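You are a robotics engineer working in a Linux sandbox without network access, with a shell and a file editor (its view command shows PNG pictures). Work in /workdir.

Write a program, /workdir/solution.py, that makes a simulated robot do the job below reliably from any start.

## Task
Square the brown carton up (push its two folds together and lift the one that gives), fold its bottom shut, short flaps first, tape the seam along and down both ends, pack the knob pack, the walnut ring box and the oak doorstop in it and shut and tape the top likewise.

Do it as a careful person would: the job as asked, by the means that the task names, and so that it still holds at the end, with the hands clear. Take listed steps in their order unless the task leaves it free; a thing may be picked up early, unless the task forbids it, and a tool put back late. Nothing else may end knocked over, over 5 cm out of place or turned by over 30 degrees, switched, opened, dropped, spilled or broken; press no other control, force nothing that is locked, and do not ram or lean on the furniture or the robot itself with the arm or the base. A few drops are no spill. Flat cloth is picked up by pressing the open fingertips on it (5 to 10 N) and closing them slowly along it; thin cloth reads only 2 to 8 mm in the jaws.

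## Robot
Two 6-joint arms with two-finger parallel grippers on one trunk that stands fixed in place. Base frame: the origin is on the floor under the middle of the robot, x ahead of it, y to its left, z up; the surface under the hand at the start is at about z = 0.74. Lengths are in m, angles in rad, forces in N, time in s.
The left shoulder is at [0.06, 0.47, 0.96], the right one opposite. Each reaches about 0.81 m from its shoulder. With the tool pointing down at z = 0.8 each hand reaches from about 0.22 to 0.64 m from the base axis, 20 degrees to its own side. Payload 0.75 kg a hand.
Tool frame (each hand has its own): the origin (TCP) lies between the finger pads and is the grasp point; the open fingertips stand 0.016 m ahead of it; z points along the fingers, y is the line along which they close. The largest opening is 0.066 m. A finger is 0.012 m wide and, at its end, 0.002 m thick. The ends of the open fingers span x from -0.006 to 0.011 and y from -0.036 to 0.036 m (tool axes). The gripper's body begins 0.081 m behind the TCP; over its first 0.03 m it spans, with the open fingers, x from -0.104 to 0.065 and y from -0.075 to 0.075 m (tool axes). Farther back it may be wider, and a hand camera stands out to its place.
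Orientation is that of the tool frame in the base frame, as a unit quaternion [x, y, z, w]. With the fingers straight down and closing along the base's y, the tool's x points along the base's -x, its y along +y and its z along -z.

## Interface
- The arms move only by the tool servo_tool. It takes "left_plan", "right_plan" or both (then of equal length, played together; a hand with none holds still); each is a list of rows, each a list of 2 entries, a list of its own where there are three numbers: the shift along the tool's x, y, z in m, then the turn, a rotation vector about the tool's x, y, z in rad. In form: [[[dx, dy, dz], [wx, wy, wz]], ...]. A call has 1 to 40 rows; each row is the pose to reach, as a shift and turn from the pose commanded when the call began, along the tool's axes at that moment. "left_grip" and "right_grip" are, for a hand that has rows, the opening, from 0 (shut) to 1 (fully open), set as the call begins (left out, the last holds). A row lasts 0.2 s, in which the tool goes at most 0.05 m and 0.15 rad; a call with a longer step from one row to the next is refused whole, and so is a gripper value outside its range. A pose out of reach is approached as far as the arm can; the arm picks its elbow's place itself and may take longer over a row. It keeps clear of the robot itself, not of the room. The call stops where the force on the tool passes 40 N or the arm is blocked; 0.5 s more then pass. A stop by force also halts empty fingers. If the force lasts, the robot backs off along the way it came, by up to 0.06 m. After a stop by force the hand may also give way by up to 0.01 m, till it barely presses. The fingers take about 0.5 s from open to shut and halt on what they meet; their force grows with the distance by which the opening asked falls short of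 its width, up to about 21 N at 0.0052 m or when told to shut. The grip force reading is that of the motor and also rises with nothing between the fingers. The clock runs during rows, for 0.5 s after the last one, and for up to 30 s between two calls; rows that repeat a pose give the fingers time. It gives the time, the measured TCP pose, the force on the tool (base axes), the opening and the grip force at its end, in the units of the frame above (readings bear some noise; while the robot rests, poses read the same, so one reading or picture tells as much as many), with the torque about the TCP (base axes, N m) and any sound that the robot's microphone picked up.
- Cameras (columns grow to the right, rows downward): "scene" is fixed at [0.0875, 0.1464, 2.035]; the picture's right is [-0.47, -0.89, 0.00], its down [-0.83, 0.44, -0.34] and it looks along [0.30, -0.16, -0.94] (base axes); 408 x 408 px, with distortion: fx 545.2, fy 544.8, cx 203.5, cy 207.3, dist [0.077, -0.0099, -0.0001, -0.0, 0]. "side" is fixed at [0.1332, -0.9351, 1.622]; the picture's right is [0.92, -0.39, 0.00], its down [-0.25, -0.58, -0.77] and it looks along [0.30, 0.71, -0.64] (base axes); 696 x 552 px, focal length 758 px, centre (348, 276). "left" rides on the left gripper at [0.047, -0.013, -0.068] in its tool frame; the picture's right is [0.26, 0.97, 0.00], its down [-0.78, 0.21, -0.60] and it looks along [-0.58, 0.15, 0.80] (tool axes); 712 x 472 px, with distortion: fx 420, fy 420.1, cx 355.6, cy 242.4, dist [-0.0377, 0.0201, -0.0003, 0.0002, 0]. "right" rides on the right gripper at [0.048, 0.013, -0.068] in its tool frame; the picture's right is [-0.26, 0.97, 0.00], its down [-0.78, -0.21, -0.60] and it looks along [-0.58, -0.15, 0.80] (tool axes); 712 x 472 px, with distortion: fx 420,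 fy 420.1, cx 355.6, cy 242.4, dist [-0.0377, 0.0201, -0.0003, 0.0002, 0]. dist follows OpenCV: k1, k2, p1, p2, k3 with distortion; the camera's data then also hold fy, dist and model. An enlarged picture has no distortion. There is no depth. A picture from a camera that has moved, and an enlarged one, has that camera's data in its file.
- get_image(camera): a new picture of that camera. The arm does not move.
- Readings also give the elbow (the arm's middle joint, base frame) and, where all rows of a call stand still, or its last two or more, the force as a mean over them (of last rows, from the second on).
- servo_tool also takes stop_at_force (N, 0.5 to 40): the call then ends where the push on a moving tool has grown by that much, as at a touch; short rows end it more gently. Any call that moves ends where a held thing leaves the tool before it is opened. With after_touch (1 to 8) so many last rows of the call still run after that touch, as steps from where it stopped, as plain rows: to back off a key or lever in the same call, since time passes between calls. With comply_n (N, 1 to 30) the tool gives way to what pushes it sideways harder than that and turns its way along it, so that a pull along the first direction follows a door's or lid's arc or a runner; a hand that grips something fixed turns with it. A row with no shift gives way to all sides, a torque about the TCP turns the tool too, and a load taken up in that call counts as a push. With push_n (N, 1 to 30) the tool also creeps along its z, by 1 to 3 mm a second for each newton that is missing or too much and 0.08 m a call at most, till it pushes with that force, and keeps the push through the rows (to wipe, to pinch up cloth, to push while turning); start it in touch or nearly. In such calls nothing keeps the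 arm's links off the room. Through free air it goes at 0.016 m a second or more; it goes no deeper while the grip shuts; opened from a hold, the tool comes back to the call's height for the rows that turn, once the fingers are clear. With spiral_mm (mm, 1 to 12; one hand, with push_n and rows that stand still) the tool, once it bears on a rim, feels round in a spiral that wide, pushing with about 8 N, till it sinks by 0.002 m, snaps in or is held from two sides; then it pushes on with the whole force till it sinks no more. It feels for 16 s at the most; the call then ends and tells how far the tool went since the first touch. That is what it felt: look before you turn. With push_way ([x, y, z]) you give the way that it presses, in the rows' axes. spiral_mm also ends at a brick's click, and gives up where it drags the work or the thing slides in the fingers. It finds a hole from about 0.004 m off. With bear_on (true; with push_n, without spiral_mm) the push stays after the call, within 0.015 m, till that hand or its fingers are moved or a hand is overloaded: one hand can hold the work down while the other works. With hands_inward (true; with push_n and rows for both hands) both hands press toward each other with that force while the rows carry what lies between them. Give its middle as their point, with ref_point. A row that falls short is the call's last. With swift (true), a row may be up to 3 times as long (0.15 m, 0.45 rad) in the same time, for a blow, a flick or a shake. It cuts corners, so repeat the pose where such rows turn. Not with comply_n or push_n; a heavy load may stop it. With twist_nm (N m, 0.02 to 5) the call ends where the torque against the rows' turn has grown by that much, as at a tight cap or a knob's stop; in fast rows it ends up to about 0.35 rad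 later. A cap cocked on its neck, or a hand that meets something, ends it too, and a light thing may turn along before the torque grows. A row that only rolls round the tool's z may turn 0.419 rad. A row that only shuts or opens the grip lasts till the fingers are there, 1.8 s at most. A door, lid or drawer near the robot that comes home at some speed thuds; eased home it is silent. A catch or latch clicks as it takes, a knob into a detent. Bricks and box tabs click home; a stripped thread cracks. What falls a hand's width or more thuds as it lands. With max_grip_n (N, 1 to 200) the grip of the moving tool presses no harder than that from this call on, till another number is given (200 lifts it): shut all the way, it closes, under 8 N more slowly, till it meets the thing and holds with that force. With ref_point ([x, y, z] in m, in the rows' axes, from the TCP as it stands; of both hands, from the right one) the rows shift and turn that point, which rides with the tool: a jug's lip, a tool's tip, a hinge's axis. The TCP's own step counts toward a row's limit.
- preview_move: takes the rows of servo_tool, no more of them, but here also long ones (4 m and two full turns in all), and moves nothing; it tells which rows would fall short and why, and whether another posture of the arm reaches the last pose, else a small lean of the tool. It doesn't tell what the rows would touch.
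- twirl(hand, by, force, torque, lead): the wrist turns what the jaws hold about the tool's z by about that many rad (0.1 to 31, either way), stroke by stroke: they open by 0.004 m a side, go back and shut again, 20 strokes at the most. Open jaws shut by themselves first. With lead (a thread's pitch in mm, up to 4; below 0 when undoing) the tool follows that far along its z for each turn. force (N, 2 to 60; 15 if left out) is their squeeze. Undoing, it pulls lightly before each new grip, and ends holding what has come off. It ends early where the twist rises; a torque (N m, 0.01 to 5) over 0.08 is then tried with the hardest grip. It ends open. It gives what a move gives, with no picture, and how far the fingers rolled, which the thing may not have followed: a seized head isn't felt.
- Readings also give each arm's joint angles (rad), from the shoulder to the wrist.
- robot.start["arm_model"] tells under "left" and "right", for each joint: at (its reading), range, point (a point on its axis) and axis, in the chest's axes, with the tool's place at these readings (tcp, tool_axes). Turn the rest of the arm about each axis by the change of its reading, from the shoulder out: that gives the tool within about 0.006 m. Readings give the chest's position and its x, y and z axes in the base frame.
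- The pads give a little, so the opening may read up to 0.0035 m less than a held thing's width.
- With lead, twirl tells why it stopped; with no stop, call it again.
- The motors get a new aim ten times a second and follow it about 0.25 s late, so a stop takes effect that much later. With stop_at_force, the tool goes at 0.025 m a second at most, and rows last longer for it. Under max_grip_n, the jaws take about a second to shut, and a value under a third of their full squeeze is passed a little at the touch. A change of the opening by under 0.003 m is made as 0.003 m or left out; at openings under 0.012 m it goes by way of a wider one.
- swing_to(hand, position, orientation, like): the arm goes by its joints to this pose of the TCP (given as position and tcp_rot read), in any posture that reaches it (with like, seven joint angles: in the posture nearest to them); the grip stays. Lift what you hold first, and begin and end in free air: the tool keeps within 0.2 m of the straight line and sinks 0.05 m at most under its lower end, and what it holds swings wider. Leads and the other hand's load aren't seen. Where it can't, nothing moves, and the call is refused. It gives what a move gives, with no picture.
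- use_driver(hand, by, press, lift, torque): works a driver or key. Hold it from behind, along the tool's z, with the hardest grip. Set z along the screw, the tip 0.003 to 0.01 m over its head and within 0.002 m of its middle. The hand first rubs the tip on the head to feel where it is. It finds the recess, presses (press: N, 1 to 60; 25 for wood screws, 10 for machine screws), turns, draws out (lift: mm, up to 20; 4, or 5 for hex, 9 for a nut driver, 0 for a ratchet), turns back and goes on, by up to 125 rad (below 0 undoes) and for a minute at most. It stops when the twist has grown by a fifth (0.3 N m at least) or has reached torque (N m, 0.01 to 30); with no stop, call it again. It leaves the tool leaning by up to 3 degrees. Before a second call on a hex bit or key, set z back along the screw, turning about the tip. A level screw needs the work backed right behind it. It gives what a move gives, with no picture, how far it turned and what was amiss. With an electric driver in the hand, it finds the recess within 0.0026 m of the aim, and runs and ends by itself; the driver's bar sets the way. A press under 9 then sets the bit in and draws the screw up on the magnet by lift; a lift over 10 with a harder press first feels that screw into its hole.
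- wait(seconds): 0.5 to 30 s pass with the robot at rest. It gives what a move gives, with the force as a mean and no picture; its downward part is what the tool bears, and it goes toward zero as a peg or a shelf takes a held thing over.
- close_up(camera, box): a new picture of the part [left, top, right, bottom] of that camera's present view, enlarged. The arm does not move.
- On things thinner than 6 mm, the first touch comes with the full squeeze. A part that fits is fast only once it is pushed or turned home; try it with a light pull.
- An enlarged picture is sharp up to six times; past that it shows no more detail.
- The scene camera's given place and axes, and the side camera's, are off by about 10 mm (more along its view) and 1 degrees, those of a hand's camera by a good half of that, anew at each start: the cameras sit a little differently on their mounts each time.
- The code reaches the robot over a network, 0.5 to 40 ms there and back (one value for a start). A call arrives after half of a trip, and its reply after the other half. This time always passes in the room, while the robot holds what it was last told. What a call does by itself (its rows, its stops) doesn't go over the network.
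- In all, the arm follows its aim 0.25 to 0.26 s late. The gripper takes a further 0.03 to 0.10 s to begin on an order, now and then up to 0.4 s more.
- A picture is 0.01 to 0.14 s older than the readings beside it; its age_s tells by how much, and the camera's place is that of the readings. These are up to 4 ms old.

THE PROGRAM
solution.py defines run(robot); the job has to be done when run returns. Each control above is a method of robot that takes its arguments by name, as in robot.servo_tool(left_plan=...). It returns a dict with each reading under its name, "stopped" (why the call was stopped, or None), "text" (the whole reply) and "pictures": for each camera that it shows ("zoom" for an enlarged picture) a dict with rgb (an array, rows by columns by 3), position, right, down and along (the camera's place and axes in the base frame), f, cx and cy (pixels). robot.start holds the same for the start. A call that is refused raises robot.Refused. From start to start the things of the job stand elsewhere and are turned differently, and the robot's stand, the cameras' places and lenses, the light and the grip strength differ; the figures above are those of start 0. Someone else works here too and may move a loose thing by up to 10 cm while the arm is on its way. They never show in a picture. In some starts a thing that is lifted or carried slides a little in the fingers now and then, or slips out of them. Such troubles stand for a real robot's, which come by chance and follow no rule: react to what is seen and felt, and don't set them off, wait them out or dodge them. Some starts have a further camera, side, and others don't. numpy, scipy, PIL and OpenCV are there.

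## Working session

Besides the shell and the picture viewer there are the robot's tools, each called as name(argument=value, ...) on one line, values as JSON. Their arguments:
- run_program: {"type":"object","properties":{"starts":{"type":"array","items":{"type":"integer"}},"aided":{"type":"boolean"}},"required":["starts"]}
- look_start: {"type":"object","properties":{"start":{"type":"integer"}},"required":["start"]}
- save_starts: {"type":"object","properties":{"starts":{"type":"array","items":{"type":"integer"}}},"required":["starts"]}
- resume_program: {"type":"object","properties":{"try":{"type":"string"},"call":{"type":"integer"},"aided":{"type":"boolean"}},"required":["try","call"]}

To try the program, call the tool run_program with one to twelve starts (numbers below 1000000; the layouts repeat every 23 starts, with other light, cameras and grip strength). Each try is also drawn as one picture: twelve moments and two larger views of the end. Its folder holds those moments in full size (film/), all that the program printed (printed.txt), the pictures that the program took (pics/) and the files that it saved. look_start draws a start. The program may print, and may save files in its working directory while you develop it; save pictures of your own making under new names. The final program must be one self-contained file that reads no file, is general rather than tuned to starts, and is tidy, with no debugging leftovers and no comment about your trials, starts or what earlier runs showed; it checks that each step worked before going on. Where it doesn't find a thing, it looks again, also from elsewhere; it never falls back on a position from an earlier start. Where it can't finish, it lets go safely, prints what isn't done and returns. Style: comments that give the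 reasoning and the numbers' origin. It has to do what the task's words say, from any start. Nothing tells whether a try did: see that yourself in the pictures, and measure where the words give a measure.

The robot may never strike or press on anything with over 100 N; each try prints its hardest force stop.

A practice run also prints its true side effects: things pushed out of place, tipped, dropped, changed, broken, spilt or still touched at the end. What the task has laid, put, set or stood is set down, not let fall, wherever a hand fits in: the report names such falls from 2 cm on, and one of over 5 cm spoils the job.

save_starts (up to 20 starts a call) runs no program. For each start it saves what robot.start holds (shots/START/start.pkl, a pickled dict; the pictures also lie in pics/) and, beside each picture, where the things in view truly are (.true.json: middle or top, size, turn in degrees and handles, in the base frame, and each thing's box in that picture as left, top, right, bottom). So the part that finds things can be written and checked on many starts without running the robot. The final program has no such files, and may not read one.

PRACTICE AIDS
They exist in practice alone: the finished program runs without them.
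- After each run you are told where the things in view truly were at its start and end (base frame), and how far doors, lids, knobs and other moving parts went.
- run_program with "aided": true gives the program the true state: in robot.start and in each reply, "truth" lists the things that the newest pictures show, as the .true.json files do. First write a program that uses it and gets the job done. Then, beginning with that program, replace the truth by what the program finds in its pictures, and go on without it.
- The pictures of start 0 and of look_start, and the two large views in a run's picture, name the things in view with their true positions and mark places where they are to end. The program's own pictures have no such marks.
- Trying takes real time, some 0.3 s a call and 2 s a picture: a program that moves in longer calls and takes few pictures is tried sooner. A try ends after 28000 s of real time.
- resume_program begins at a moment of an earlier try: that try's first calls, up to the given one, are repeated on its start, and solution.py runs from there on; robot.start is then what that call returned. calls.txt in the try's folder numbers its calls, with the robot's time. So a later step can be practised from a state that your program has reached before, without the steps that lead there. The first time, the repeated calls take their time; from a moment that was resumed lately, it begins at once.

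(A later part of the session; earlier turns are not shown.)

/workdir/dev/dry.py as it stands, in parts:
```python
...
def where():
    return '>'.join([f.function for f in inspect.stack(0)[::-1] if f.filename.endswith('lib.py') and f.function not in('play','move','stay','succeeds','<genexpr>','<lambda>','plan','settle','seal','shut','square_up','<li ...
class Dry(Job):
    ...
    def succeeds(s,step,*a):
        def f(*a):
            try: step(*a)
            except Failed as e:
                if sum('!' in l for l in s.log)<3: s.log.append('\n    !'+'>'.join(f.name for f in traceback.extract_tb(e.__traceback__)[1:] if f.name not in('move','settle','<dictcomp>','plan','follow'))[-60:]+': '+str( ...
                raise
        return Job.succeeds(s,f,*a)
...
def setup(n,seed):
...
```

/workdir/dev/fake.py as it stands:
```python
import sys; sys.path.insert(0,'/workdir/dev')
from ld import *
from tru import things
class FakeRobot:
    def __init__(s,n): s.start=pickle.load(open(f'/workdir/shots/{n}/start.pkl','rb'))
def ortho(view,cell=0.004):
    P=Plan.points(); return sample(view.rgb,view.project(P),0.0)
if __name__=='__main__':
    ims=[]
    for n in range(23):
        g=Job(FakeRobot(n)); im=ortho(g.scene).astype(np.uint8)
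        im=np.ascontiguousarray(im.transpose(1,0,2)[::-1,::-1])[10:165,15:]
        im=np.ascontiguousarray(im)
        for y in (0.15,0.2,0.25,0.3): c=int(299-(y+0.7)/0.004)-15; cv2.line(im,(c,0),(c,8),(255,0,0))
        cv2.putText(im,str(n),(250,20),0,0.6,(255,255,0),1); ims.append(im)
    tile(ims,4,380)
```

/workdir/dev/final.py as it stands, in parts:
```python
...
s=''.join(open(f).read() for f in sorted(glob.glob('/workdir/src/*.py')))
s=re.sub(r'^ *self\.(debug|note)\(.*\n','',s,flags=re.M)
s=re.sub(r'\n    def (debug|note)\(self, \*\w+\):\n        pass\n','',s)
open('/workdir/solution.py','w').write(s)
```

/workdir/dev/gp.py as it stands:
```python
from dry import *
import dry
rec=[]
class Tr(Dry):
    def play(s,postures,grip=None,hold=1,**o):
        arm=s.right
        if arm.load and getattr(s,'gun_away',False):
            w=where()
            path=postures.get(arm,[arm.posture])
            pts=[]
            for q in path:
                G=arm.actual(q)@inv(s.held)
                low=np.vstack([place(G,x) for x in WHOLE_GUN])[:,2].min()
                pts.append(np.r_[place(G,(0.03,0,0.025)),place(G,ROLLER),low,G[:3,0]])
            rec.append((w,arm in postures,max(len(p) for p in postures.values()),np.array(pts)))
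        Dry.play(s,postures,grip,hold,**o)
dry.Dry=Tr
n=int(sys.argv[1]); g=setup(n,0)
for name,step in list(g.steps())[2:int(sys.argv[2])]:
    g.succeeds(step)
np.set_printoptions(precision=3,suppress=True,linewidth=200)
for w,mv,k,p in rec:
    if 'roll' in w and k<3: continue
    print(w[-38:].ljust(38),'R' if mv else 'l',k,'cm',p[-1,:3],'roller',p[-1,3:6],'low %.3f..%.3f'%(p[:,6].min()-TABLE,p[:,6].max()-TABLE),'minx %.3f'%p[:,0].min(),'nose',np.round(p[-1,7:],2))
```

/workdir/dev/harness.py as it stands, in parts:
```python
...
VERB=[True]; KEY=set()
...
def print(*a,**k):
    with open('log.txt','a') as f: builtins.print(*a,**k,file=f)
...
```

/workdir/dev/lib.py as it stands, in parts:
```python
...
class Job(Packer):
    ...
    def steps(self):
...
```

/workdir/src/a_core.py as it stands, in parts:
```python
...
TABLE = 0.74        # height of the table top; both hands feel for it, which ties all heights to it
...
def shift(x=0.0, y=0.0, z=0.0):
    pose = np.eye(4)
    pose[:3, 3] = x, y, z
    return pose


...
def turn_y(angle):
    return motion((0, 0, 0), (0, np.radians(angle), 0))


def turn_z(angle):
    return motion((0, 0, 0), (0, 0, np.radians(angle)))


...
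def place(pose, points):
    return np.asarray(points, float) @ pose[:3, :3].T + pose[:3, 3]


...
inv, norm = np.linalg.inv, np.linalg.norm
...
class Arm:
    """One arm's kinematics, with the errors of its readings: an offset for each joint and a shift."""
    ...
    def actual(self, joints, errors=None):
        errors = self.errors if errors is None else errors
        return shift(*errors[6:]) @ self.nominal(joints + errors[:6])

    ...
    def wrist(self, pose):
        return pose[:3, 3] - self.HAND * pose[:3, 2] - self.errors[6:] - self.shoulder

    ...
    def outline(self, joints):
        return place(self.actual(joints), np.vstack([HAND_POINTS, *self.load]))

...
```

View /workdir/runs/115_start150/film.png

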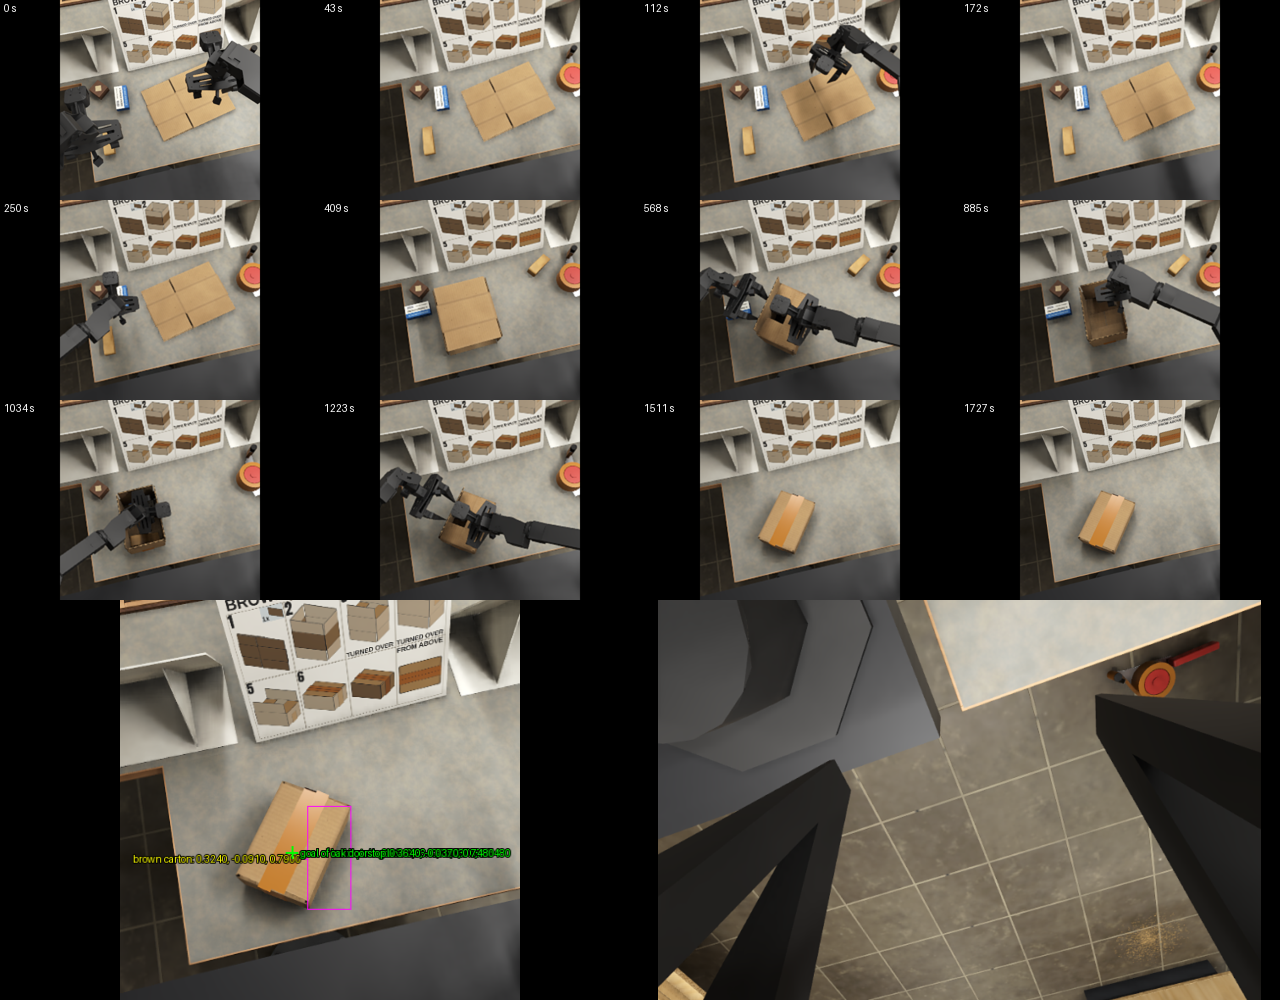

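```bash
cd /workdir; sed -n 715,790p runs/115_start150/calls.txt | tr '\n' ';'; echo; ls runs/115_start150/pics | tail -70 | tr '\n' ' '; cd dev; OMP_NUM_THREADS=1 python3 gp.py 12 99 | tail -42
```

```text
715 1302.8 s servo_tool;716 1305.1 s servo_tool;717 1306.1 s servo_tool;718 1307.6 s servo_tool;719 1308.5 s servo_tool;720 1310.0 s servo_tool;721 1310.0 s get_image;722 1310.1 s close_up;723 1310.2 s close_up;724 1311.8 s servo_tool;725 1312.8 s servo_tool;726 1313.7 s servo_tool;727 1315.2 s servo_tool;728 1316.1 s servo_tool;729 1317.7 s servo_tool;730 1317.7 s get_image;731 1317.7 s close_up;732 1317.9 s close_up;733 1325.9 s servo_tool;734 1326.8 s servo_tool;735 1326.8 s get_image;736 1326.9 s close_up;737 1328.6 s servo_tool;738 1330.1 s servo_tool;739 1331.0 s servo_tool;740 1333.4 s servo_tool;741 1334.3 s servo_tool;742 1335.6 s servo_tool;743 1336.5 s servo_tool;744 1338.6 s servo_tool;745 1339.6 s servo_tool;746 1341.1 s servo_tool;747 1342.0 s servo_tool;748 1342.9 s servo_tool;749 1343.8 s servo_tool;750 1347.0 s servo_tool;751 1348.1 s servo_tool;752 1352.0 s servo_tool;753 1353.1 s servo_tool;754 1360.2 s servo_tool;755 1361.1 s servo_tool;756 1362.4 s servo_tool;757 1364.6 s servo_tool;758 1366.1 s servo_tool;759 1367.0 s servo_tool;760 1367.0 s get_image;761 1367.0 s close_up;762 1367.3 s close_up;763 1369.1 s servo_tool;764 1370.0 s servo_tool;765 1371.5 s servo_tool;766 1372.5 s servo_tool;767 1374.0 s servo_tool;768 1374.9 s servo_tool;769 1381.9 s servo_tool;770 1383.6 s servo_tool;771 1388.5 s servo_tool;772 1394.6 s servo_tool;773 1399.7 s servo_tool;774 1401.2 s wait;775 1405.5 s servo_tool;776 1406.3 s swing_to;777 1407.0 s swing_to;778 1407.0 s close_up;779 1407.1 s close_up;780 1407.3 s close_up;781 1407.4 s close_up;782 1407.6 s close_up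;783 1407.6 s close_up;784 1408.0 s close_up;785 1408.0 s close_up;786 1408.4 s close_up;787 1412.9 s servo_tool;788 1412.9 s get_image;789 1416.3 s servo_tool;790 1419.3 s servo_tool;
936_zoom.json 936_zoom.png 937_zoom.json 937_zoom.png 938_zoom.json 938_zoom.png 940_right.json 940_right.png 944_right.json 944_right.png 947_right.json 947_right.png 950_right.json 950_right.png 955_zoom.json 955_zoom.png 956_zoom.json 956_zoom.png 957_zoom.json 957_zoom.png 958_zoom.json 958_zoom.png 959_zoom.json 959_zoom.png 960_zoom.json 960_zoom.png 961_zoom.json 961_zoom.png 962_zoom.json 962_zoom.png 963_zoom.json 963_zoom.png 965_right.json 965_right.png 968_right.json 968_right.png 971_right.json 971_right.png 974_right.json 974_right.png 976_zoom.json 976_zoom.png 977_zoom.json 977_zoom.png 978_zoom.json 978_zoom.png 979_zoom.json 979_zoom.png 980_zoom.json 980_zoom.png 981_zoom.json 981_zoom.png 983_right.json 983_right.png 986_right.json 986_right.png 989_right.json 989_right.png 993_right.json 993_right.png 995_zoom.json 995_zoom.png 996_zoom.json 996_zoom.png 997_zoom.json 997_zoom.png 998_zoom.json 998_zoom.png 999_zoom.json 999_zoom.png bring_gun>swing_gun>swing              R 8 cm [ 0.434 -0.283  0.936] roller [ 0.486 -0.225  0.843] low 0.079..0.130 minx 0.434 nose [ 0.2   0.78 -0.59]
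bring_gun>swing_gun>swing              R 7 cm [ 0.382 -0.306  0.936] roller [ 0.387 -0.228  0.843] low 0.076..0.079 minx 0.382 nose [-0.34  0.73 -0.59]
bring_gun>swing_gun>swing              R 7 cm [ 0.348 -0.33   0.936] roller [ 0.302 -0.266  0.843] low 0.076..0.079 minx 0.348 nose [-0.72  0.36 -0.59]
bring_gun>swing_gun>swing              R 6 cm [ 0.345 -0.382  0.936] roller [ 0.269 -0.361  0.843] low 0.077..0.079 minx 0.342 nose [-0.79 -0.17 -0.59]
bring_gun>swing_gun>swing              R 6 cm [ 0.375 -0.424  0.936] roller [ 0.303 -0.455  0.843] low 0.078..0.079 minx 0.345 nose [-0.5  -0.63 -0.59]
bring_gun>swing_gun>swing              R 16 cm [ 0.526 -0.152  1.021] roller [ 0.483 -0.126  0.91 ] low 0.114..0.218 minx 0.375 nose [ 0.  0. -1.]
bring_gun                              R 8 cm [ 0.574 -0.187  0.903] roller [ 0.475 -0.12   0.88 ] low 0.097..0.146 minx 0.532 nose [-0.66  0.48 -0.57]
lay_tape>roll                          R 8 cm [ 0.572 -0.185  0.857] roller [ 0.471 -0.117  0.845] low 0.051..0.091 minx 0.572 nose [-0.7   0.51 -0.5 ]
lay_tape>roll                          R 8 cm [ 0.559 -0.176  0.815] roller [ 0.459 -0.109  0.803] low 0.009..0.046 minx 0.559 nose [-0.7   0.51 -0.5 ]
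lay_tape>roll                          R 4 cm [ 0.552 -0.171  0.815] roller [ 0.452 -0.103  0.803] low 0.009..0.009 minx 0.552 nose [-0.7   0.51 -0.5 ]
lay_tape>roll                          R 4 cm [ 0.56  -0.177  0.815] roller [ 0.46  -0.109  0.803] low 0.009..0.009 minx 0.554 nose [-0.7   0.51 -0.5 ]
lay_tape>roll                          R 4 cm [ 0.56  -0.177  0.837] roller [ 0.459 -0.109  0.829] low 0.015..0.031 minx 0.560 nose [-0.71  0.52 -0.47]
lay_tape>roll                          R 4 cm [ 0.552 -0.171  0.837] roller [ 0.452 -0.103  0.829] low 0.031..0.031 minx 0.552 nose [-0.71  0.52 -0.47]
lay_tape>roll                          R 4 cm [ 0.561 -0.177  0.837] roller [ 0.46  -0.109  0.829] low 0.031..0.031 minx 0.554 nose [-0.71  0.52 -0.47]
lay_tape>roll                          R 36 cm [ 0.489 -0.125  0.973] roller [ 0.438 -0.093  0.867] low 0.037..0.115 minx 0.489 nose [-0.07  0.05 -1.  ]
lay_tape>roll                          R 4 cm [ 0.485 -0.123  0.97 ] roller [ 0.435 -0.091  0.864] low 0.112..0.114 minx 0.485 nose [-0.07  0.05 -1.  ]
lay_tape>roll                          R 4 cm [ 0.485 -0.123  0.962] roller [ 0.435 -0.091  0.856] low 0.104..0.110 minx 0.485 nose [-0.07  0.05 -1.  ]
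lay_tape>roll                          R 8 cm [ 0.447 -0.095  0.967] roller [ 0.404 -0.069  0.856] low 0.103..0.104 minx 0.447 nose [ 0. -0. -1.]
lay_tape>hold_down                     l 3 cm [ 0.447 -0.095  0.967] roller [ 0.404 -0.069  0.856] low 0.103..0.103 minx 0.447 nose [-0. -0. -1.]
lay_tape>hold_down                     l 7 cm [ 0.447 -0.095  0.967] roller [ 0.404 -0.069  0.856] low 0.103..0.103 minx 0.447 nose [-0. -0. -1.]
lay_tape>hold_down                     l 4 cm [ 0.447 -0.095  0.967] roller [ 0.404 -0.069  0.856] low 0.103..0.103 minx 0.447 nose [-0. -0. -1.]
lay_tape>roll                          R 12 cm [ 0.381 -0.047  0.971] roller [ 0.346 -0.026  0.856] low 0.103..0.104 minx 0.381 nose [ 0.07 -0.05 -1.  ]
lay_tape>roll                          R 16 cm [0.307 0.007 0.976] roller [0.289 0.015 0.856] low 0.103..0.104 minx 0.307 nose [ 0.21 -0.15 -0.97]
lay_tape>roll                          R 32 cm [0.196 0.087 0.932] roller [0.263 0.034 0.846] low 0.094..0.112 minx 0.196 nose [ 0.76 -0.55 -0.36]
lay_tape>hold_down                     l 3 cm [0.196 0.087 0.932] roller [0.263 0.034 0.846] low 0.094..0.094 minx 0.196 nose [ 0.76 -0.55 -0.36]
lay_tape>hold_down                     l 7 cm [0.196 0.087 0.932] roller [0.263 0.034 0.846] low 0.094..0.094 minx 0.196 nose [ 0.76 -0.55 -0.36]
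lay_tape>hold_down                     l 4 cm [0.196 0.087 0.932] roller [0.263 0.034 0.846] low 0.094..0.094 minx 0.196 nose [ 0.76 -0.55 -0.36]
lay_tape>roll                          R 4 cm [0.196 0.088 0.916] roller [0.267 0.031 0.834] low 0.082..0.091 minx 0.196 nose [ 0.77 -0.56 -0.31]
lay_tape>roll                          R 4 cm [0.202 0.083 0.915] roller [0.272 0.027 0.833] low 0.081..0.081 minx 0.197 nose [ 0.77 -0.56 -0.31]
lay_tape>roll                          R 4 cm [0.209 0.078 0.889] roller [0.272 0.027 0.798] low 0.046..0.072 minx 0.203 nose [ 0.74 -0.54 -0.41]
lay_tape>roll                          R 30 cm [0.23  0.063 1.032] roller [0.229 0.059 0.91 ] low 0.047..0.158 minx 0.200 nose [ 0.34 -0.25 -0.91]
lay_tape                               l 5 cm [0.23  0.063 1.032] roller [0.229 0.059 0.91 ] low 0.158..0.158 minx 0.230 nose [ 0.34 -0.25 -0.91]
lay_tape>park>swing                    l 14 cm [0.23  0.063 1.032] roller [0.229 0.059 0.91 ] low 0.158..0.158 minx 0.230 nose [ 0.34 -0.25 -0.91]
lay_tape>roll                          R 26 cm [ 0.356 -0.029  1.061] roller [ 0.313 -0.003  0.95 ] low 0.159..0.197 minx 0.234 nose [-0. -0. -1.]
put_gun_back>swing_gun>swing           R 17 cm [ 0.354 -0.403  0.936] roller [ 0.276 -0.404  0.843] low 0.079..0.258 minx 0.354 nose [-0.7  -0.39 -0.59]
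put_gun_back>swing_gun>swing           R 6 cm [ 0.342 -0.352  0.936] roller [ 0.28  -0.304  0.843] low 0.077..0.079 minx 0.342 nose [-0.79  0.14 -0.59]
put_gun_back>swing_gun>swing           R 7 cm [ 0.364 -0.308  0.936] roller [ 0.346 -0.232  0.843] low 0.076..0.079 minx 0.342 nose [-0.53  0.6  -0.59]
put_gun_back>swing_gun>swing           R 7 cm [ 0.411 -0.282  0.936] roller [ 0.445 -0.212  0.843] low 0.076..0.079 minx 0.364 nose [-0.03  0.8  -0.59]
put_gun_back>swing_gun>swing           R 6 cm [ 0.462 -0.294  0.936] roller [ 0.532 -0.26   0.843] low 0.078..0.079 minx 0.411 nose [ 0.48  0.65 -0.59]
put_gun_back>swing_gun>swing           R 9 cm [ 0.47  -0.484  0.944] roller [ 0.535 -0.521  0.848] low 0.086..0.130 minx 0.462 nose [ 0.46  0.1  -0.88]
tidy_gun>put_gun_back                  R 16 cm [ 0.52  -0.486  0.865] roller [ 0.61  -0.518  0.79 ] low 0.024..0.110 minx 0.476 nose [ 0.69  0.15 -0.71]
tidy_gun>put_gun_back                  R 17 cm [ 0.463 -0.498  0.712] roller [ 0.553 -0.53   0.637] low -0.129..0.012 minx 0.463 nose [ 0.69  0.15 -0.71]
```

```bash
cd /workdir/dev; cat lay.py; cat dry.py
```

```text
from fake import *
LEFT=[.244,.256,.30,.265,.241,.24,.15,.256,.145,.21,.187,.24,.20,.256,.25,.24,.145,.16,.316,.277,.196,.166,.286]
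def layout(n,cls=Job):
    g=cls(FakeRobot(n)); T=things(n)
    def st(t): c=t.get('centre',t.get('top')); return np.array([c[0],c[1],t['yaw']],float)
    for it in g.items: it.state=st(T[it.name]); it.seen=True
    g.gun.state=st(T['red tape gun']) if 'red tape gun' in T else np.array([.46,LEFT[n]-.70,12.]); g.gun.seen=True
    c=st(T['brown carton']) if 'brown carton' in T else np.array([.473,-.233,-128.])
    c[:2]+=0.064*np.array([cos(c[2]),sin(c[2])]); g.carton.state=c; g.carton.seen=True
    g.leaf=st(T['carton leaflet']) if 'carton leaflet' in T else None
    return g
if __name__=='__main__':
  for n in range(23):
    g=layout(n)
    print(n,[round(np.vstack(t.solids())[:,0].max(),3) for t in (g.carton,*g.items)],round(place(g.gun.pose,ROLLER)[0]+.0125,3),g.leaf is not None and round(g.leaf[0]-.085,3), g.leaf is not None and things(n)['carton leaflet']['size'])
from lay import *
import traceback, inspect
from scipy.spatial import ConvexHull
import os; EDGE=float(os.environ.get("EDGE",.008))
Arm.give=lambda s,j,f:0.0
_read=Arm.read
Arm.read=lambda s,r:r and _read(s,r)
Mover.press=lambda s,p,f,within=0,**o:s.move(p,**o)
def cloud(s):
    s=s if len(s)<20 else s[::3]
    return np.vstack([a+(b-a)*t for a,b in itertools.combinations(s,2) for t in (0,.25,.5,.75,1)])
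def depth(solid,pts):
    lo,hi=solid.min(0),solid.max(0); pts=pts[np.all((pts>lo)&(pts<hi),1)]
    if not len(pts): return 0
    e=ConvexHull(solid).equations; return max(0,(-(pts@e[:,:3].T+e[:,3]).max(1)).max())
def where():
    return '>'.join([f.function for f in inspect.stack(0)[::-1] if f.filename.endswith('lib.py') and f.function not in('play','move','stay','succeeds','<genexpr>','<lambda>','plan','settle','seal','shut','square_up','<listcomp>','<dictcomp>')][-3:])
class Dry(Job):
    def play(s,postures,grip=None,hold=1,**o):
        s.calls+=1; w=where()
        for arm,path in postures.items():
            if grip is not None: arm.width=(grip[arm] if isinstance(grip,dict) else grip)*FULL_OPEN
            for q in path[::-2]:
                P=arm.actual(q); H=hand_at(P,arm.width)[:4]+[place(P,f) for f in fingers(arm.width)+whole_fingers(arm.width,45)]; L=[place(P,l) for l in arm.load]; pts=np.vstack(H+L)
                body=np.vstack(H[:4]+L)
                s.worst('table',w,TABLE+0.002-np.vstack(H[:4]+(L if 'roll' in w or 'bring' in w else []))[:,2].min())
                s.worst('platform',w,np.minimum(0.2-pts[:,0],0.836-pts[:,2]).max())
                s.worst('stand',w,np.minimum(pts[:,0]-s.stand-np.minimum(0.45*(pts[:,2]-TABLE),0.03),1.02-pts[:,2]).max())
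                for t in (s.gun,*s.items,s.carton):
                    if not t.seen or pts[:,2].min()>t.top: continue
                    own=t is s.carton or (t is s.gun and 'gun' in w) or (t is s.cur and ('pick' in w or 'set_down' in w))
                    if t is s.carton and ('pack' in w or 'lay_tape' in w): continue
                    C=np.vstack([cloud(x) for x in t.solids()])
                    s.worst(t.name[:6],w,max(depth(h,C) for h in (H[:4] if own and t is not s.carton else H[:4]+L if own else H+L)))
            arm.joints=path[-1].copy(); arm.reading=arm.command=arm.nominal(path[-1])
        A,B=(hand_at(a.pose,a.width)[:4]+[place(a.pose,l) for l in a.load] for a in s.arms)
        if norm(s.left.pose[:3,3]-s.right.pose[:3,3])<0.35:
            C=np.vstack([cloud(b) for b in B]); s.worst('hands',w,max(depth((a[:,None]+block(*[(-6,6)]*3)).reshape(-1,3),C) for a in A))
    def swing_to(s,arm,posture): arm.aim_at(posture)
    def worst(s,k,w,d):
        if d>0.002: s.hits[k,w]=max(s.hits.get((k,w),0),d)
    def bend_over(s,arm,end):
        before, after = (arm.parked((end[3], np.copysign(0.5, j[4]), end[5])) for j in (arm.posture, end))
        s.swing({arm:before}); arm.joints=arm.posture=after; arm.reading=arm.command=arm.nominal(after)
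    def grip(s,arms,width):
        Job.grip(s,arms,width); w=inspect.stack(0)[1].function
        if width==0:
            for a in arms: a.width={'pick':s.cur and s.cur.width-.001,'take_gun':.022}.get(w,.003)
    def pick(s,item,choose): s.cur=item; s.log.append(item.name[0]); return Job.pick(s,item,choose)
    def set_down(s,arm,item,grip,spot): s.cur=item; return Job.set_down(s,arm,item,grip,spot)
    def match(s,t,v,st,glimpse=False): t.seen=True; return True
    def find(s,t):
        t.seen=True
        if t is s.carton and s.moved is not None and inspect.stack(0)[1].function in('square','find_standing') and s.calls>s.moved+8:
            s.moved=s.calls; t.state[:3]+=s.rng.normal(0,(.003,.003,1.2))+((0,s.rng.uniform(0,.025),0) if len(t.state)==4 else 0)
    def find_flat(s): pass
    def zoom(s,*a): pass
    def hand_view(s,a): pass
    def close_view(s,*a): pass
    def stay(s,arms,max_grip_n=None,**o):
        Job.stay(s,arms,**o)
        if max_grip_n: s.right.width=.022
    def seat(s,arm,grip,shape,field,views,swivels=(0,),twist=0):
        if len(swivels)>1: grip=grip@inv(motion((0,0,0),(0,np.radians(s.rng.uniform(-8,6)),0)))
        arm.load=[place(inv(grip),x) for x in shape]; return grip,1
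    def check_tape(s): s.find_standing(); s.end_views()
    def succeeds(s,step,*a):
        def f(*a):
            try: step(*a)
            except Failed as e:
                if sum('!' in l for l in s.log)<3: s.log.append('\n    !'+'>'.join(f.name for f in traceback.extract_tb(e.__traceback__)[1:] if f.name not in('move','settle','<dictcomp>','plan','follow'))[-60:]+': '+str(e)[:60]+' ')
                raise
        return Job.succeeds(s,f,*a)
lib.print=lambda *a:None
def setup(n,seed):
    g=layout(n,Dry); g.log=[]; g.hits={}; g.calls=0; g.cur=None; g.moved=0; g.rng=r=np.random.default_rng(seed*100+n); P=Plan.points()
    g.robot.Refused=KeyError; g.robot.wait=lambda **k:None
    g.stand=(g.leaf[0]-.085) if g.leaf is not None else 1
    for a in g.arms: a.errors=r.normal(0,1,9)*g.ARM_SPREAD*0.8; a.rebase()
    far=max(.615,np.vstack(g.others(None))[:,0].max()+.025); g.left.far=g.right.far=far
    if seed:
        it=(g.items+[g.carton,g.gun])[r.integers(5)]; s0=it.state.copy()
        for _ in range(100):
            it.state=s0+np.r_[r.uniform(-.07,.07,2),r.uniform(-20,20)]; c=np.vstack(it.solids())
            if not (Plan.covered(it.solids())&Plan.covered(g.others(it),1,.01)).any() and c[:,0].min()>.26 and c[:,0].max()<far-.02 and c[:,1].max()<LEFT[n] and c[:,1].min()>LEFT[n]-.8: g.log.append('(%s %s)'%(it.name[:4],np.round(it.state-s0,2))); break
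        else: it.state=s0
    g.table=(P[...,0]>.282)&(P[...,0]<far-.009)&(P[...,1]<LEFT[n]-EDGE)&(P[...,1]>LEFT[n]-.8)&(P[...,1]>g.gun.state[1])
    g.park(); g.hits={}
    return g
def simulate(a):
    n,seed,last=a; t=time.time(); g=setup(n,seed)
    for name,step in list(g.steps())[2:last]:
        if not any(g.succeeds(step) for _ in range(2)): g.log.append('NOT DONE '+name); break
        g.log.append('|')
    print(n,seed,'%.0fs'%(time.time()-t),''.join(g.log),*['\n    x %s %s %.0f'%(*k,d*1e3) for k,d in g.hits.items() if not(k[0]=='carton' and 'fold_short' in k[1] or k[0]=='stand' and ('lay_tape' in k[1] or 'bring' in k[1]) or k==('platform','stand_up') and d<.013 or k==('table','turn_over') and d<.008)],flush=True)
if __name__=='__main__':
    seeds=eval(sys.argv[1]); last=int(sys.argv[2]); ns=list(map(int,sys.argv[3:])) or range(23)
    from multiprocessing import Pool
    Pool(2).map(simulate,[(n,s,last) for s in seeds for n in ns],1)
```

```bash
cd /workdir/dev; grep -n "def obstacles" -A14 ../src/[b-z]*.py; grep -n "TAPE_YAW *=\|WHOLE_GUN *=\|^ROLLER\|GUN_.*=\|RIM_.*=" -A1 ../src/[b-i]*.py; OMP_NUM_THREADS=1 V=1 python3 gq.py [0] 99 12 14
```

```text
../src/e_look.py:14:    def obstacles(self):
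../src/e_look.py-15-        carton = self.carton
../src/e_look.py-16-        return [(*carton.state[:2], carton.size / 2 + 0.03, carton.top + 0.025)] if carton.top > TABLE + 0.03 else []
../src/e_look.py-17-
../src/e_look.py-18-    def others(self, thing):
../src/e_look.py-19-        return [solid for other in (self.carton, self.gun, *self.items) if other.seen and other is not thing
../src/e_look.py-20-                for solid in other.solids()]
../src/e_look.py-21-
../src/e_look.py-22-    def match(self, thing, views, state, glimpse=False):
../src/e_look.py-23-        """Takes the state that fits the pictures best near a given one, if they bear it out.
../src/e_look.py-24-
../src/e_look.py-25-        If a glimpse will do, a thing that the arms hide almost wholly keeps its state unless what shows of it disagrees.
../src/e_look.py-26-        """
../src/e_look.py-27-        loads = [place(arm.pose, solid) for arm in self.arms for solid in arm.load]
../src/e_look.py-28-        for view in views:
../src/d_things.py:90:GUN_SHAPE = [cylinder(38, 9, 54, (3, 53)),
../src/d_things.py-91-             np.vstack([block((-152, -22), (-28.5, -6), (17, 39)), block((-152, -22), (-23.5, -11), (12, 44))])]
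../src/d_things.py:92:GUN_MARKS = [cylinder(39, 9, 37, (52, 55)),
../src/d_things.py-93-             np.vstack([block((-152, -20), (-29.5, -5), (17, 39)), block((-152, -20), (-24.5, -10), (12, 44))])]
--
../src/d_things.py:97:ROLLER = np.array([0.141, -0.050, 0.029])
../src/d_things.py-98-# Seen edge on, the gun also shows its roller and the tape that runs to it. It can come to stand so, on roll and handle.
../src/d_things.py:99:WHOLE_GUN = GUN_SHAPE + [np.vstack([cylinder(141, -50, 12.5, (5, 53)), block((79,), (43,), (5, 53))])]
../src/d_things.py-100-STANDING_GUN = [place(shift(z=0.049) @ turn_y(-21) @ turn_x(-90) @ shift(z=-0.029), solid) for solid in WHOLE_GUN]
--
../src/e_look.py:9:        self.gun = Thing("tape gun", GUN_SHAPE, 360, (0.46, -0.46, 0.0), field=crimson, marks=GUN_MARKS, area=(0.13, 0.18))
../src/e_look.py-10-        self.fallen_gun = Thing("tape gun", FALLEN_SHAPE, 360, (0.43, -0.38, 0.0), field=crimson, marks=FALLEN_MARKS)
--
../src/h_flip.py:6:RIM_BOTTOM_UP, RIM_UPRIGHT = FLAP + WALL, WALL + 0.004
../src/h_flip.py-7-
--
../src/i_flaps.py:5:TAPE_YAW = -36      # with the seam at this slant, the right arm gets the tape gun round both ends
../src/i_flaps.py-6-
14 0 wo||||o|kk|w|| 
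    bri way 0.22 minx 0.43 low<0.13 [ 0.51 -0.42  0.95]>[ 0.43 -0.28  0.94] floor9 
    bri way 0.07 minx 0.38 low<0.08 [ 0.43 -0.28  0.94]>[ 0.38 -0.33  0.94]  
    bri way 0.03 minx 0.35 low<0.08 [ 0.38 -0.33  0.94]>[ 0.35 -0.33  0.94]  
    bri way 0.05 minx 0.34 low<0.08 [ 0.35 -0.33  0.94]>[ 0.35 -0.38  0.94]  
    bri way 0.05 minx 0.35 low<0.08 [ 0.35 -0.38  0.94]>[ 0.38 -0.42  0.94]  
    bri way 0.53 minx 0.38 low<0.28 [ 0.38 -0.42  0.94]>[ 0.52 -0.17  1.08] carton12 
    put way 0.65 minx 0.35 low<0.32 [ 0.35 -0.05  1.12]>[ 0.35 -0.4   0.94] carton47 
    put way 0.05 minx 0.34 low<0.08 [ 0.35 -0.4   0.94]>[ 0.34 -0.35  0.94]  
    put way 0.03 minx 0.34 low<0.08 [ 0.34 -0.35  0.94]>[ 0.36 -0.33  0.94]  
    put way 0.06 minx 0.36 low<0.08 [ 0.36 -0.33  0.94]>[ 0.41 -0.29  0.94]  
    put way 0.05 minx 0.41 low<0.08 [ 0.41 -0.29  0.94]>[ 0.46 -0.29  0.94]  
    put way 0.20 minx 0.46 low<0.13 [ 0.46 -0.29  0.94]>[ 0.52 -0.42  0.95] floor4 
    bri way 0.22 minx 0.43 low<0.13 [ 0.51 -0.42  0.95]>[ 0.43 -0.28  0.94] floor9 
    bri way 0.07 minx 0.38 low<0.08 [ 0.43 -0.28  0.94]>[ 0.38 -0.33  0.94]  
    bri way 0.03 minx 0.35 low<0.08 [ 0.38 -0.33  0.94]>[ 0.35 -0.33  0.94]  
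    bri way 0.05 minx 0.34 low<0.08 [ 0.35 -0.33  0.94]>[ 0.35 -0.38  0.94]  
    bri way 0.05 minx 0.35 low<0.08 [ 0.35 -0.38  0.94]>[ 0.38 -0.42  0.94]  
    bri way 0.48 minx 0.38 low<0.22 [ 0.38 -0.42  0.94]>[ 0.52 -0.17  1.02] floor15 carton15 
    put way 0.58 minx 0.35 low<0.26 [ 0.35 -0.05  1.06]>[ 0.35 -0.4   0.94] floor3 carton23 
    put way 0.05 minx 0.34 low<0.08 [ 0.35 -0.4   0.94]>[ 0.34 -0.35  0.94]  
    put way 0.04 minx 0.34 low<0.08 [ 0.34 -0.35  0.94]>[ 0.36 -0.33  0.94]  
    put way 0.06 minx 0.36 low<0.08 [ 0.36 -0.33  0.94]>[ 0.41 -0.29  0.94]  
    put way 0.05 minx 0.41 low<0.08 [ 0.41 -0.29  0.94]>[ 0.46 -0.29  0.94]  
    put way 0.20 minx 0.46 low<0.13 [ 0.46 -0.29  0.94]>[ 0.51 -0.42  0.95] floor5
12 0 ok||||o|kk|w|| 
    bri way 0.27 minx 0.43 low<0.13 [ 0.48 -0.48  0.95]>[ 0.43 -0.28  0.94] floor8 
    bri way 0.07 minx 0.38 low<0.08 [ 0.43 -0.28  0.94]>[ 0.38 -0.32  0.94]  
    bri way 0.04 minx 0.35 low<0.08 [ 0.38 -0.32  0.94]>[ 0.35 -0.33  0.94]  
    bri way 0.05 minx 0.34 low<0.08 [ 0.35 -0.33  0.94]>[ 0.34 -0.38  0.94]  
    bri way 0.05 minx 0.34 low<0.08 [ 0.34 -0.38  0.94]>[ 0.38 -0.42  0.94]  
    bri way 0.54 minx 0.38 low<0.28 [ 0.38 -0.42  0.94]>[ 0.52 -0.17  1.08] carton12 
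    put way 0.66 minx 0.35 low<0.32 [ 0.35 -0.04  1.12]>[ 0.35 -0.4   0.94] carton47 
    put way 0.05 minx 0.34 low<0.08 [ 0.35 -0.4   0.94]>[ 0.34 -0.35  0.94]  
    put way 0.04 minx 0.34 low<0.08 [ 0.34 -0.35  0.94]>[ 0.36 -0.32  0.94]  
    put way 0.06 minx 0.36 low<0.08 [ 0.36 -0.32  0.94]>[ 0.41 -0.29  0.94]  
    put way 0.05 minx 0.41 low<0.08 [ 0.41 -0.29  0.94]>[ 0.46 -0.29  0.94]  
    put way 0.25 minx 0.46 low<0.13 [ 0.46 -0.29  0.94]>[ 0.48 -0.48  0.95] floor5 
    bri way 0.27 minx 0.43 low<0.13 [ 0.48 -0.48  0.95]>[ 0.43 -0.28  0.94] floor8 
    bri way 0.06 minx 0.38 low<0.08 [ 0.43 -0.28  0.94]>[ 0.38 -0.3   0.94]  
    bri way 0.05 minx 0.35 low<0.08 [ 0.38 -0.3   0.94]>[ 0.35 -0.33  0.94]  
    bri way 0.05 minx 0.34 low<0.08 [ 0.35 -0.33  0.94]>[ 0.34 -0.38  0.94]  
    bri way 0.05 minx 0.34 low<0.08 [ 0.34 -0.38  0.94]>[ 0.38 -0.42  0.94]  
    bri way 0.50 minx 0.38 low<0.22 [ 0.38 -0.42  0.94]>[ 0.53 -0.15  1.02] floor15 carton13 
    put way 0.60 minx 0.35 low<0.26 [ 0.36 -0.03  1.06]>[ 0.35 -0.4   0.94] floor3 carton23 
    put way 0.05 minx 0.34 low<0.08 [ 0.35 -0.4   0.94]>[ 0.34 -0.35  0.94]  
    put way 0.05 minx 0.34 low<0.08 [ 0.34 -0.35  0.94]>[ 0.36 -0.3   0.94]  
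    put way 0.05 minx 0.36 low<0.08 [ 0.36 -0.3   0.94]>[ 0.41 -0.28  0.94]  
    put way 0.05 minx 0.41 low<0.08 [ 0.41 -0.28  0.94]>[ 0.46 -0.29  0.94]  
    put way 0.26 minx 0.46 low<0.13 [ 0.46 -0.29  0.94]>[ 0.47 -0.48  0.95] floor9
```

```bash
cd /workdir/dev; cat > gt.py <<'E'
from dry import *
import dry
# carrying of the gun between home and the work: nearness to the front edge and height
_route=Arm.route
LOG=[]
def why(s,p,floor,obst,margin=.03):
    x,y,z=np.vstack([s.outline(q) for q in p]).T
    d={'floor':floor-z,'stand':np.minimum(.2+margin-x,.833+.6*margin-z),'leaf':np.minimum(x-s.far-np.minimum(.005+.45*(z-TABLE),.03),1.03-z)}
    for cx,cy,r,t in obst: d['carton']=np.minimum(t-z,r-np.hypot(x-cx,y-cy))
    return ' '.join('%s%.0f'%(k,v.max()*1e3) for k,v in d.items() if v.max()>0)
ST={}
def route(s,end,obst):
    p=_route(s,end,obst)
    if s.load and 'swing_gun' in where():
        L=place(inv(G[0].held),(.03,0,.025)); c=np.array([place(s.actual(q),L) for q in [s.posture]+p]); way=norm(np.diff(c,axis=0),axis=1).sum()
        low=[place(s.actual(q),np.vstack(s.load))[:,2].min()-TABLE for q in p]
        floor=min(TABLE+.08,*(s.outline(j)[:,2].min()-.005 for j in (s.posture,end)))
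        w=why(s,np.linspace(s.posture,end,12),floor,obst)
        k=where().split('>')[0][:3]+('B' if G[0].rim>.14 else 'T')
        a=ST.setdefault(k,dict(way=0,minx=9,low=0,reach=0,rows=0,w=''))
        a['way']+=way; a['minx']=min(a['minx'],c[:,0].min()); a['low']=max(a['low'],*low); a['rows']+=len(p); a['w']+=w and ' ['+w+']'
        a['reach']=max(a['reach'],norm(s.wrist(s.actual(end))))
        if VERB: LOG.append('\n    %s way %.2f minx %.2f low<%.2f %s>%s %s'%(k,way,c[:,0].min(),max(low),c[0].round(2),c[-1].round(2),w))
    return p
Arm.route=route; G=[0]; VERB=os.environ.get('V')
if os.environ.get('P'):
    x,y,z,o=eval(os.environ['P'])
    lib.TURNING_PLACE=shift(x,y,TABLE+z); lib.TURNING_HANG=turn_z(-42)@shift(y=o)@turn_y(57)@turn_z(45)
class Tr(Dry):
    def take_gun(s):
        s.carton.state[:2]+=s.rng.uniform((-.008,-.022),(.008,.005)); Dry.take_gun(s)
dry.Dry=Tr
def sim(a):
    n,seed,last=a; LOG.clear(); ST.clear(); G[0]=g=setup(n,seed)
    for name,step in list(g.steps())[2:last]:
        if not any(g.succeeds(step) for _ in range(2)): g.log.append('NOT DONE '+name); break
        g.log.append('|')
    print(n,seed,''.join(g.log),*LOG,*['\n   %s way %.2f minx %.2f low %.2f reach %.3f rows %d%s'%(k,*a.values()) for k,a in ST.items()],*['\n    x %s %s %.0f'%(*k,d*1e3) for k,d in g.hits.items() if ('swing' in k[1] or k[0]=='hands') and not(k[0]=='stand' and 'bring' in k[1] and d<.02)],flush=True)
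if __name__=='__main__':
    seeds=eval(sys.argv[1]); last=int(sys.argv[2]); ns=list(map(int,sys.argv[3:])) or range(23)
    from multiprocessing import Pool
    Pool(2).map(sim,[(n,s,last) for s in seeds for n in ns],1)
E
cat build.sh; head -20 fake.py; export OMP_NUM_THREADS=1
for P in 0.42,-0.36,0.2,0.05 0.46,-0.37,0.205,0.02 0.45,-0.36,0.205,0.0 0.45,-0.36,0.205,-0.02; do echo == $P; P=$P python3 gt.py [0] 99 12 14; done
```

```text
#!/bin/bash
# build.sh [exp.py]: solution.py = src + harness + experiment; without arguments the final program
cd /workdir
cat src/*.py > dev/lib.py
if [ $# -gt 0 ]; then cat src/*.py dev/harness.py "$@" > solution.py; else python3 dev/final.py; fi
python3 -m py_compile solution.py
import sys; sys.path.insert(0,'/workdir/dev')
from ld import *
from tru import things
class FakeRobot:
    def __init__(s,n): s.start=pickle.load(open(f'/workdir/shots/{n}/start.pkl','rb'))
def ortho(view,cell=0.004):
    P=Plan.points(); return sample(view.rgb,view.project(P),0.0)
if __name__=='__main__':
    ims=[]
    for n in range(23):
        g=Job(FakeRobot(n)); im=ortho(g.scene).astype(np.uint8)
        im=np.ascontiguousarray(im.transpose(1,0,2)[::-1,::-1])[10:165,15:]
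        im=np.ascontiguousarray(im)
        for y in (0.15,0.2,0.25,0.3): c=int(299-(y+0.7)/0.004)-15; cv2.line(im,(c,0),(c,8),(255,0,0))
        cv2.putText(im,str(n),(250,20),0,0.6,(255,255,0),1); ims.append(im)
    tile(ims,4,380)
== 0.42,-0.36,0.2,0.05
14 0 wo||||o|kk|w|| 
   briB way 0.96 minx 0.34 low 0.28 reach 0.530 rows 49 [floor9] [carton12] 
   putB way 1.05 minx 0.34 low 0.32 reach 0.551 rows 55 [carton47] [floor4] 
   briT way 0.91 minx 0.34 low 0.22 reach 0.530 rows 48 [floor9] [floor15 carton15] 
   putT way 0.98 minx 0.34 low 0.26 reach 0.551 rows 51 [floor3 carton23] [floor5]
12 0 ok||||o|kk|w|| 
   briB way 1.02 minx 0.34 low 0.28 reach 0.521 rows 50 [floor8] [carton12] 
   putB way 1.11 minx 0.34 low 0.32 reach 0.525 rows 53 [carton47] [floor5] 
   briT way 0.97 minx 0.34 low 0.22 reach 0.525 rows 50 [floor8] [floor15 carton13] 
   putT way 1.07 minx 0.34 low 0.26 reach 0.525 rows 52 [floor3 carton23] [floor9]
== 0.46,-0.37,0.205,0.02
14 0 wo||||o|kk|w|| 
   briB way 0.80 minx 0.41 low 0.28 reach 0.593 rows 51 [floor10] [floor1 carton6] 
   putB way 0.94 minx 0.35 low 0.32 reach 0.591 rows 58 [carton40] [floor6] 
   briT way 0.74 minx 0.41 low 0.22 reach 0.593 rows 50 [floor10] [floor17 carton12] 
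   putT way 0.86 minx 0.35 low 0.26 reach 0.591 rows 54 [floor1 carton24] [floor8]
12 0 ok||||o|kk|w|| 
   briB way 0.86 minx 0.41 low 0.28 reach 0.583 rows 50 [floor8] [floor1 carton7] 
   putB way 1.00 minx 0.35 low 0.32 reach 0.582 rows 56 [carton40] [floor6] 
   briT way 0.82 minx 0.41 low 0.22 reach 0.583 rows 49 [floor8] [floor18 carton10] 
   putT way 0.95 minx 0.36 low 0.26 reach 0.583 rows 54 [floor2 carton17] [floor11]
== 0.45,-0.36,0.205,0.0
14 0 wo||||o|kk|w|| 
   briB way 0.75 minx 0.41 low 0.28 reach 0.598 rows 54 [floor10] [carton15] 
   putB way 0.88 minx 0.35 low 0.31 reach 0.600 rows 60 [carton46] [floor6] 
   briT way 0.70 minx 0.41 low 0.22 reach 0.598 rows 53 [floor10] [floor16 carton16] 
   putT way 0.81 minx 0.35 low 0.26 reach 0.601 rows 56 [floor0 carton28] [floor8]
12 0 ok||||o|kk|w|| 
   briB way 0.81 minx 0.41 low 0.28 reach 0.588 rows 51 [floor9] [carton15] 
   putB way 0.95 minx 0.35 low 0.31 reach 0.591 rows 59 [carton44] [floor7] 
   briT way 0.77 minx 0.41 low 0.22 reach 0.588 rows 50 [floor9] [floor17 carton14] 
   putT way 0.89 minx 0.36 low 0.26 reach 0.592 rows 55 [floor1 carton23] [floor11]
== 0.45,-0.36,0.205,-0.02
14 0 wo||||o|kk|w|| 
   briB way 0.71 minx 0.42 low 0.28 reach 0.602 rows 56 [floor10] [carton17] 
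   putB way 0.85 minx 0.35 low 0.31 reach 0.602 rows 61 [carton49] [floor6] 
   briT way 0.66 minx 0.42 low 0.22 reach 0.602 rows 54 [floor10] [floor15 carton18] 
   putT way 0.78 minx 0.35 low 0.26 reach 0.602 rows 59 [carton26] [floor8]
12 0 ok||||o|kk|w|| 
   briB way 1.78 minx 0.12 low 0.28 reach 0.601 rows 79 [floor9] [leaf12] [leaf12] [carton18] 
   putB way 2.14 minx 0.04 low 0.30 reach 0.602 rows 84 [carton49] [leaf12] [leaf12] [floor7] 
   briT way 1.75 minx 0.12 low 0.22 reach 0.601 rows 77 [floor9] [leaf12] [leaf12] [floor16 carton16] 
   putT way 2.08 minx 0.04 low 0.26 reach 0.602 rows 85 [carton26] [leaf12] [leaf12] [floor11]
```

```bash
cd /workdir/dev; cp -r ../src src_115; cp ../solution.py solution_115.py; cat > e116.py <<'E'
from ed import *
f='j_tape'
import glob,os
E
cat ed.py
```

```text
def sub(f,a,b):
    f='/workdir/src/'+f.removesuffix('.py')+'.py'; s=open(f).read(); assert s.count(a)==1,(f,a,s.count(a)); open(f,'w').write(s.replace(a,b))
def between(f,a,b,new):
    f='/workdir/src/'+f.removesuffix('.py')+'.py'; s=open(f).read(); assert s.count(a)==1,(f,a,s.count(a)); i=s.index(a); j=s.index(b,i) if b else len(s); open(f,'w').write(s[:i]+new+s[j:])
```

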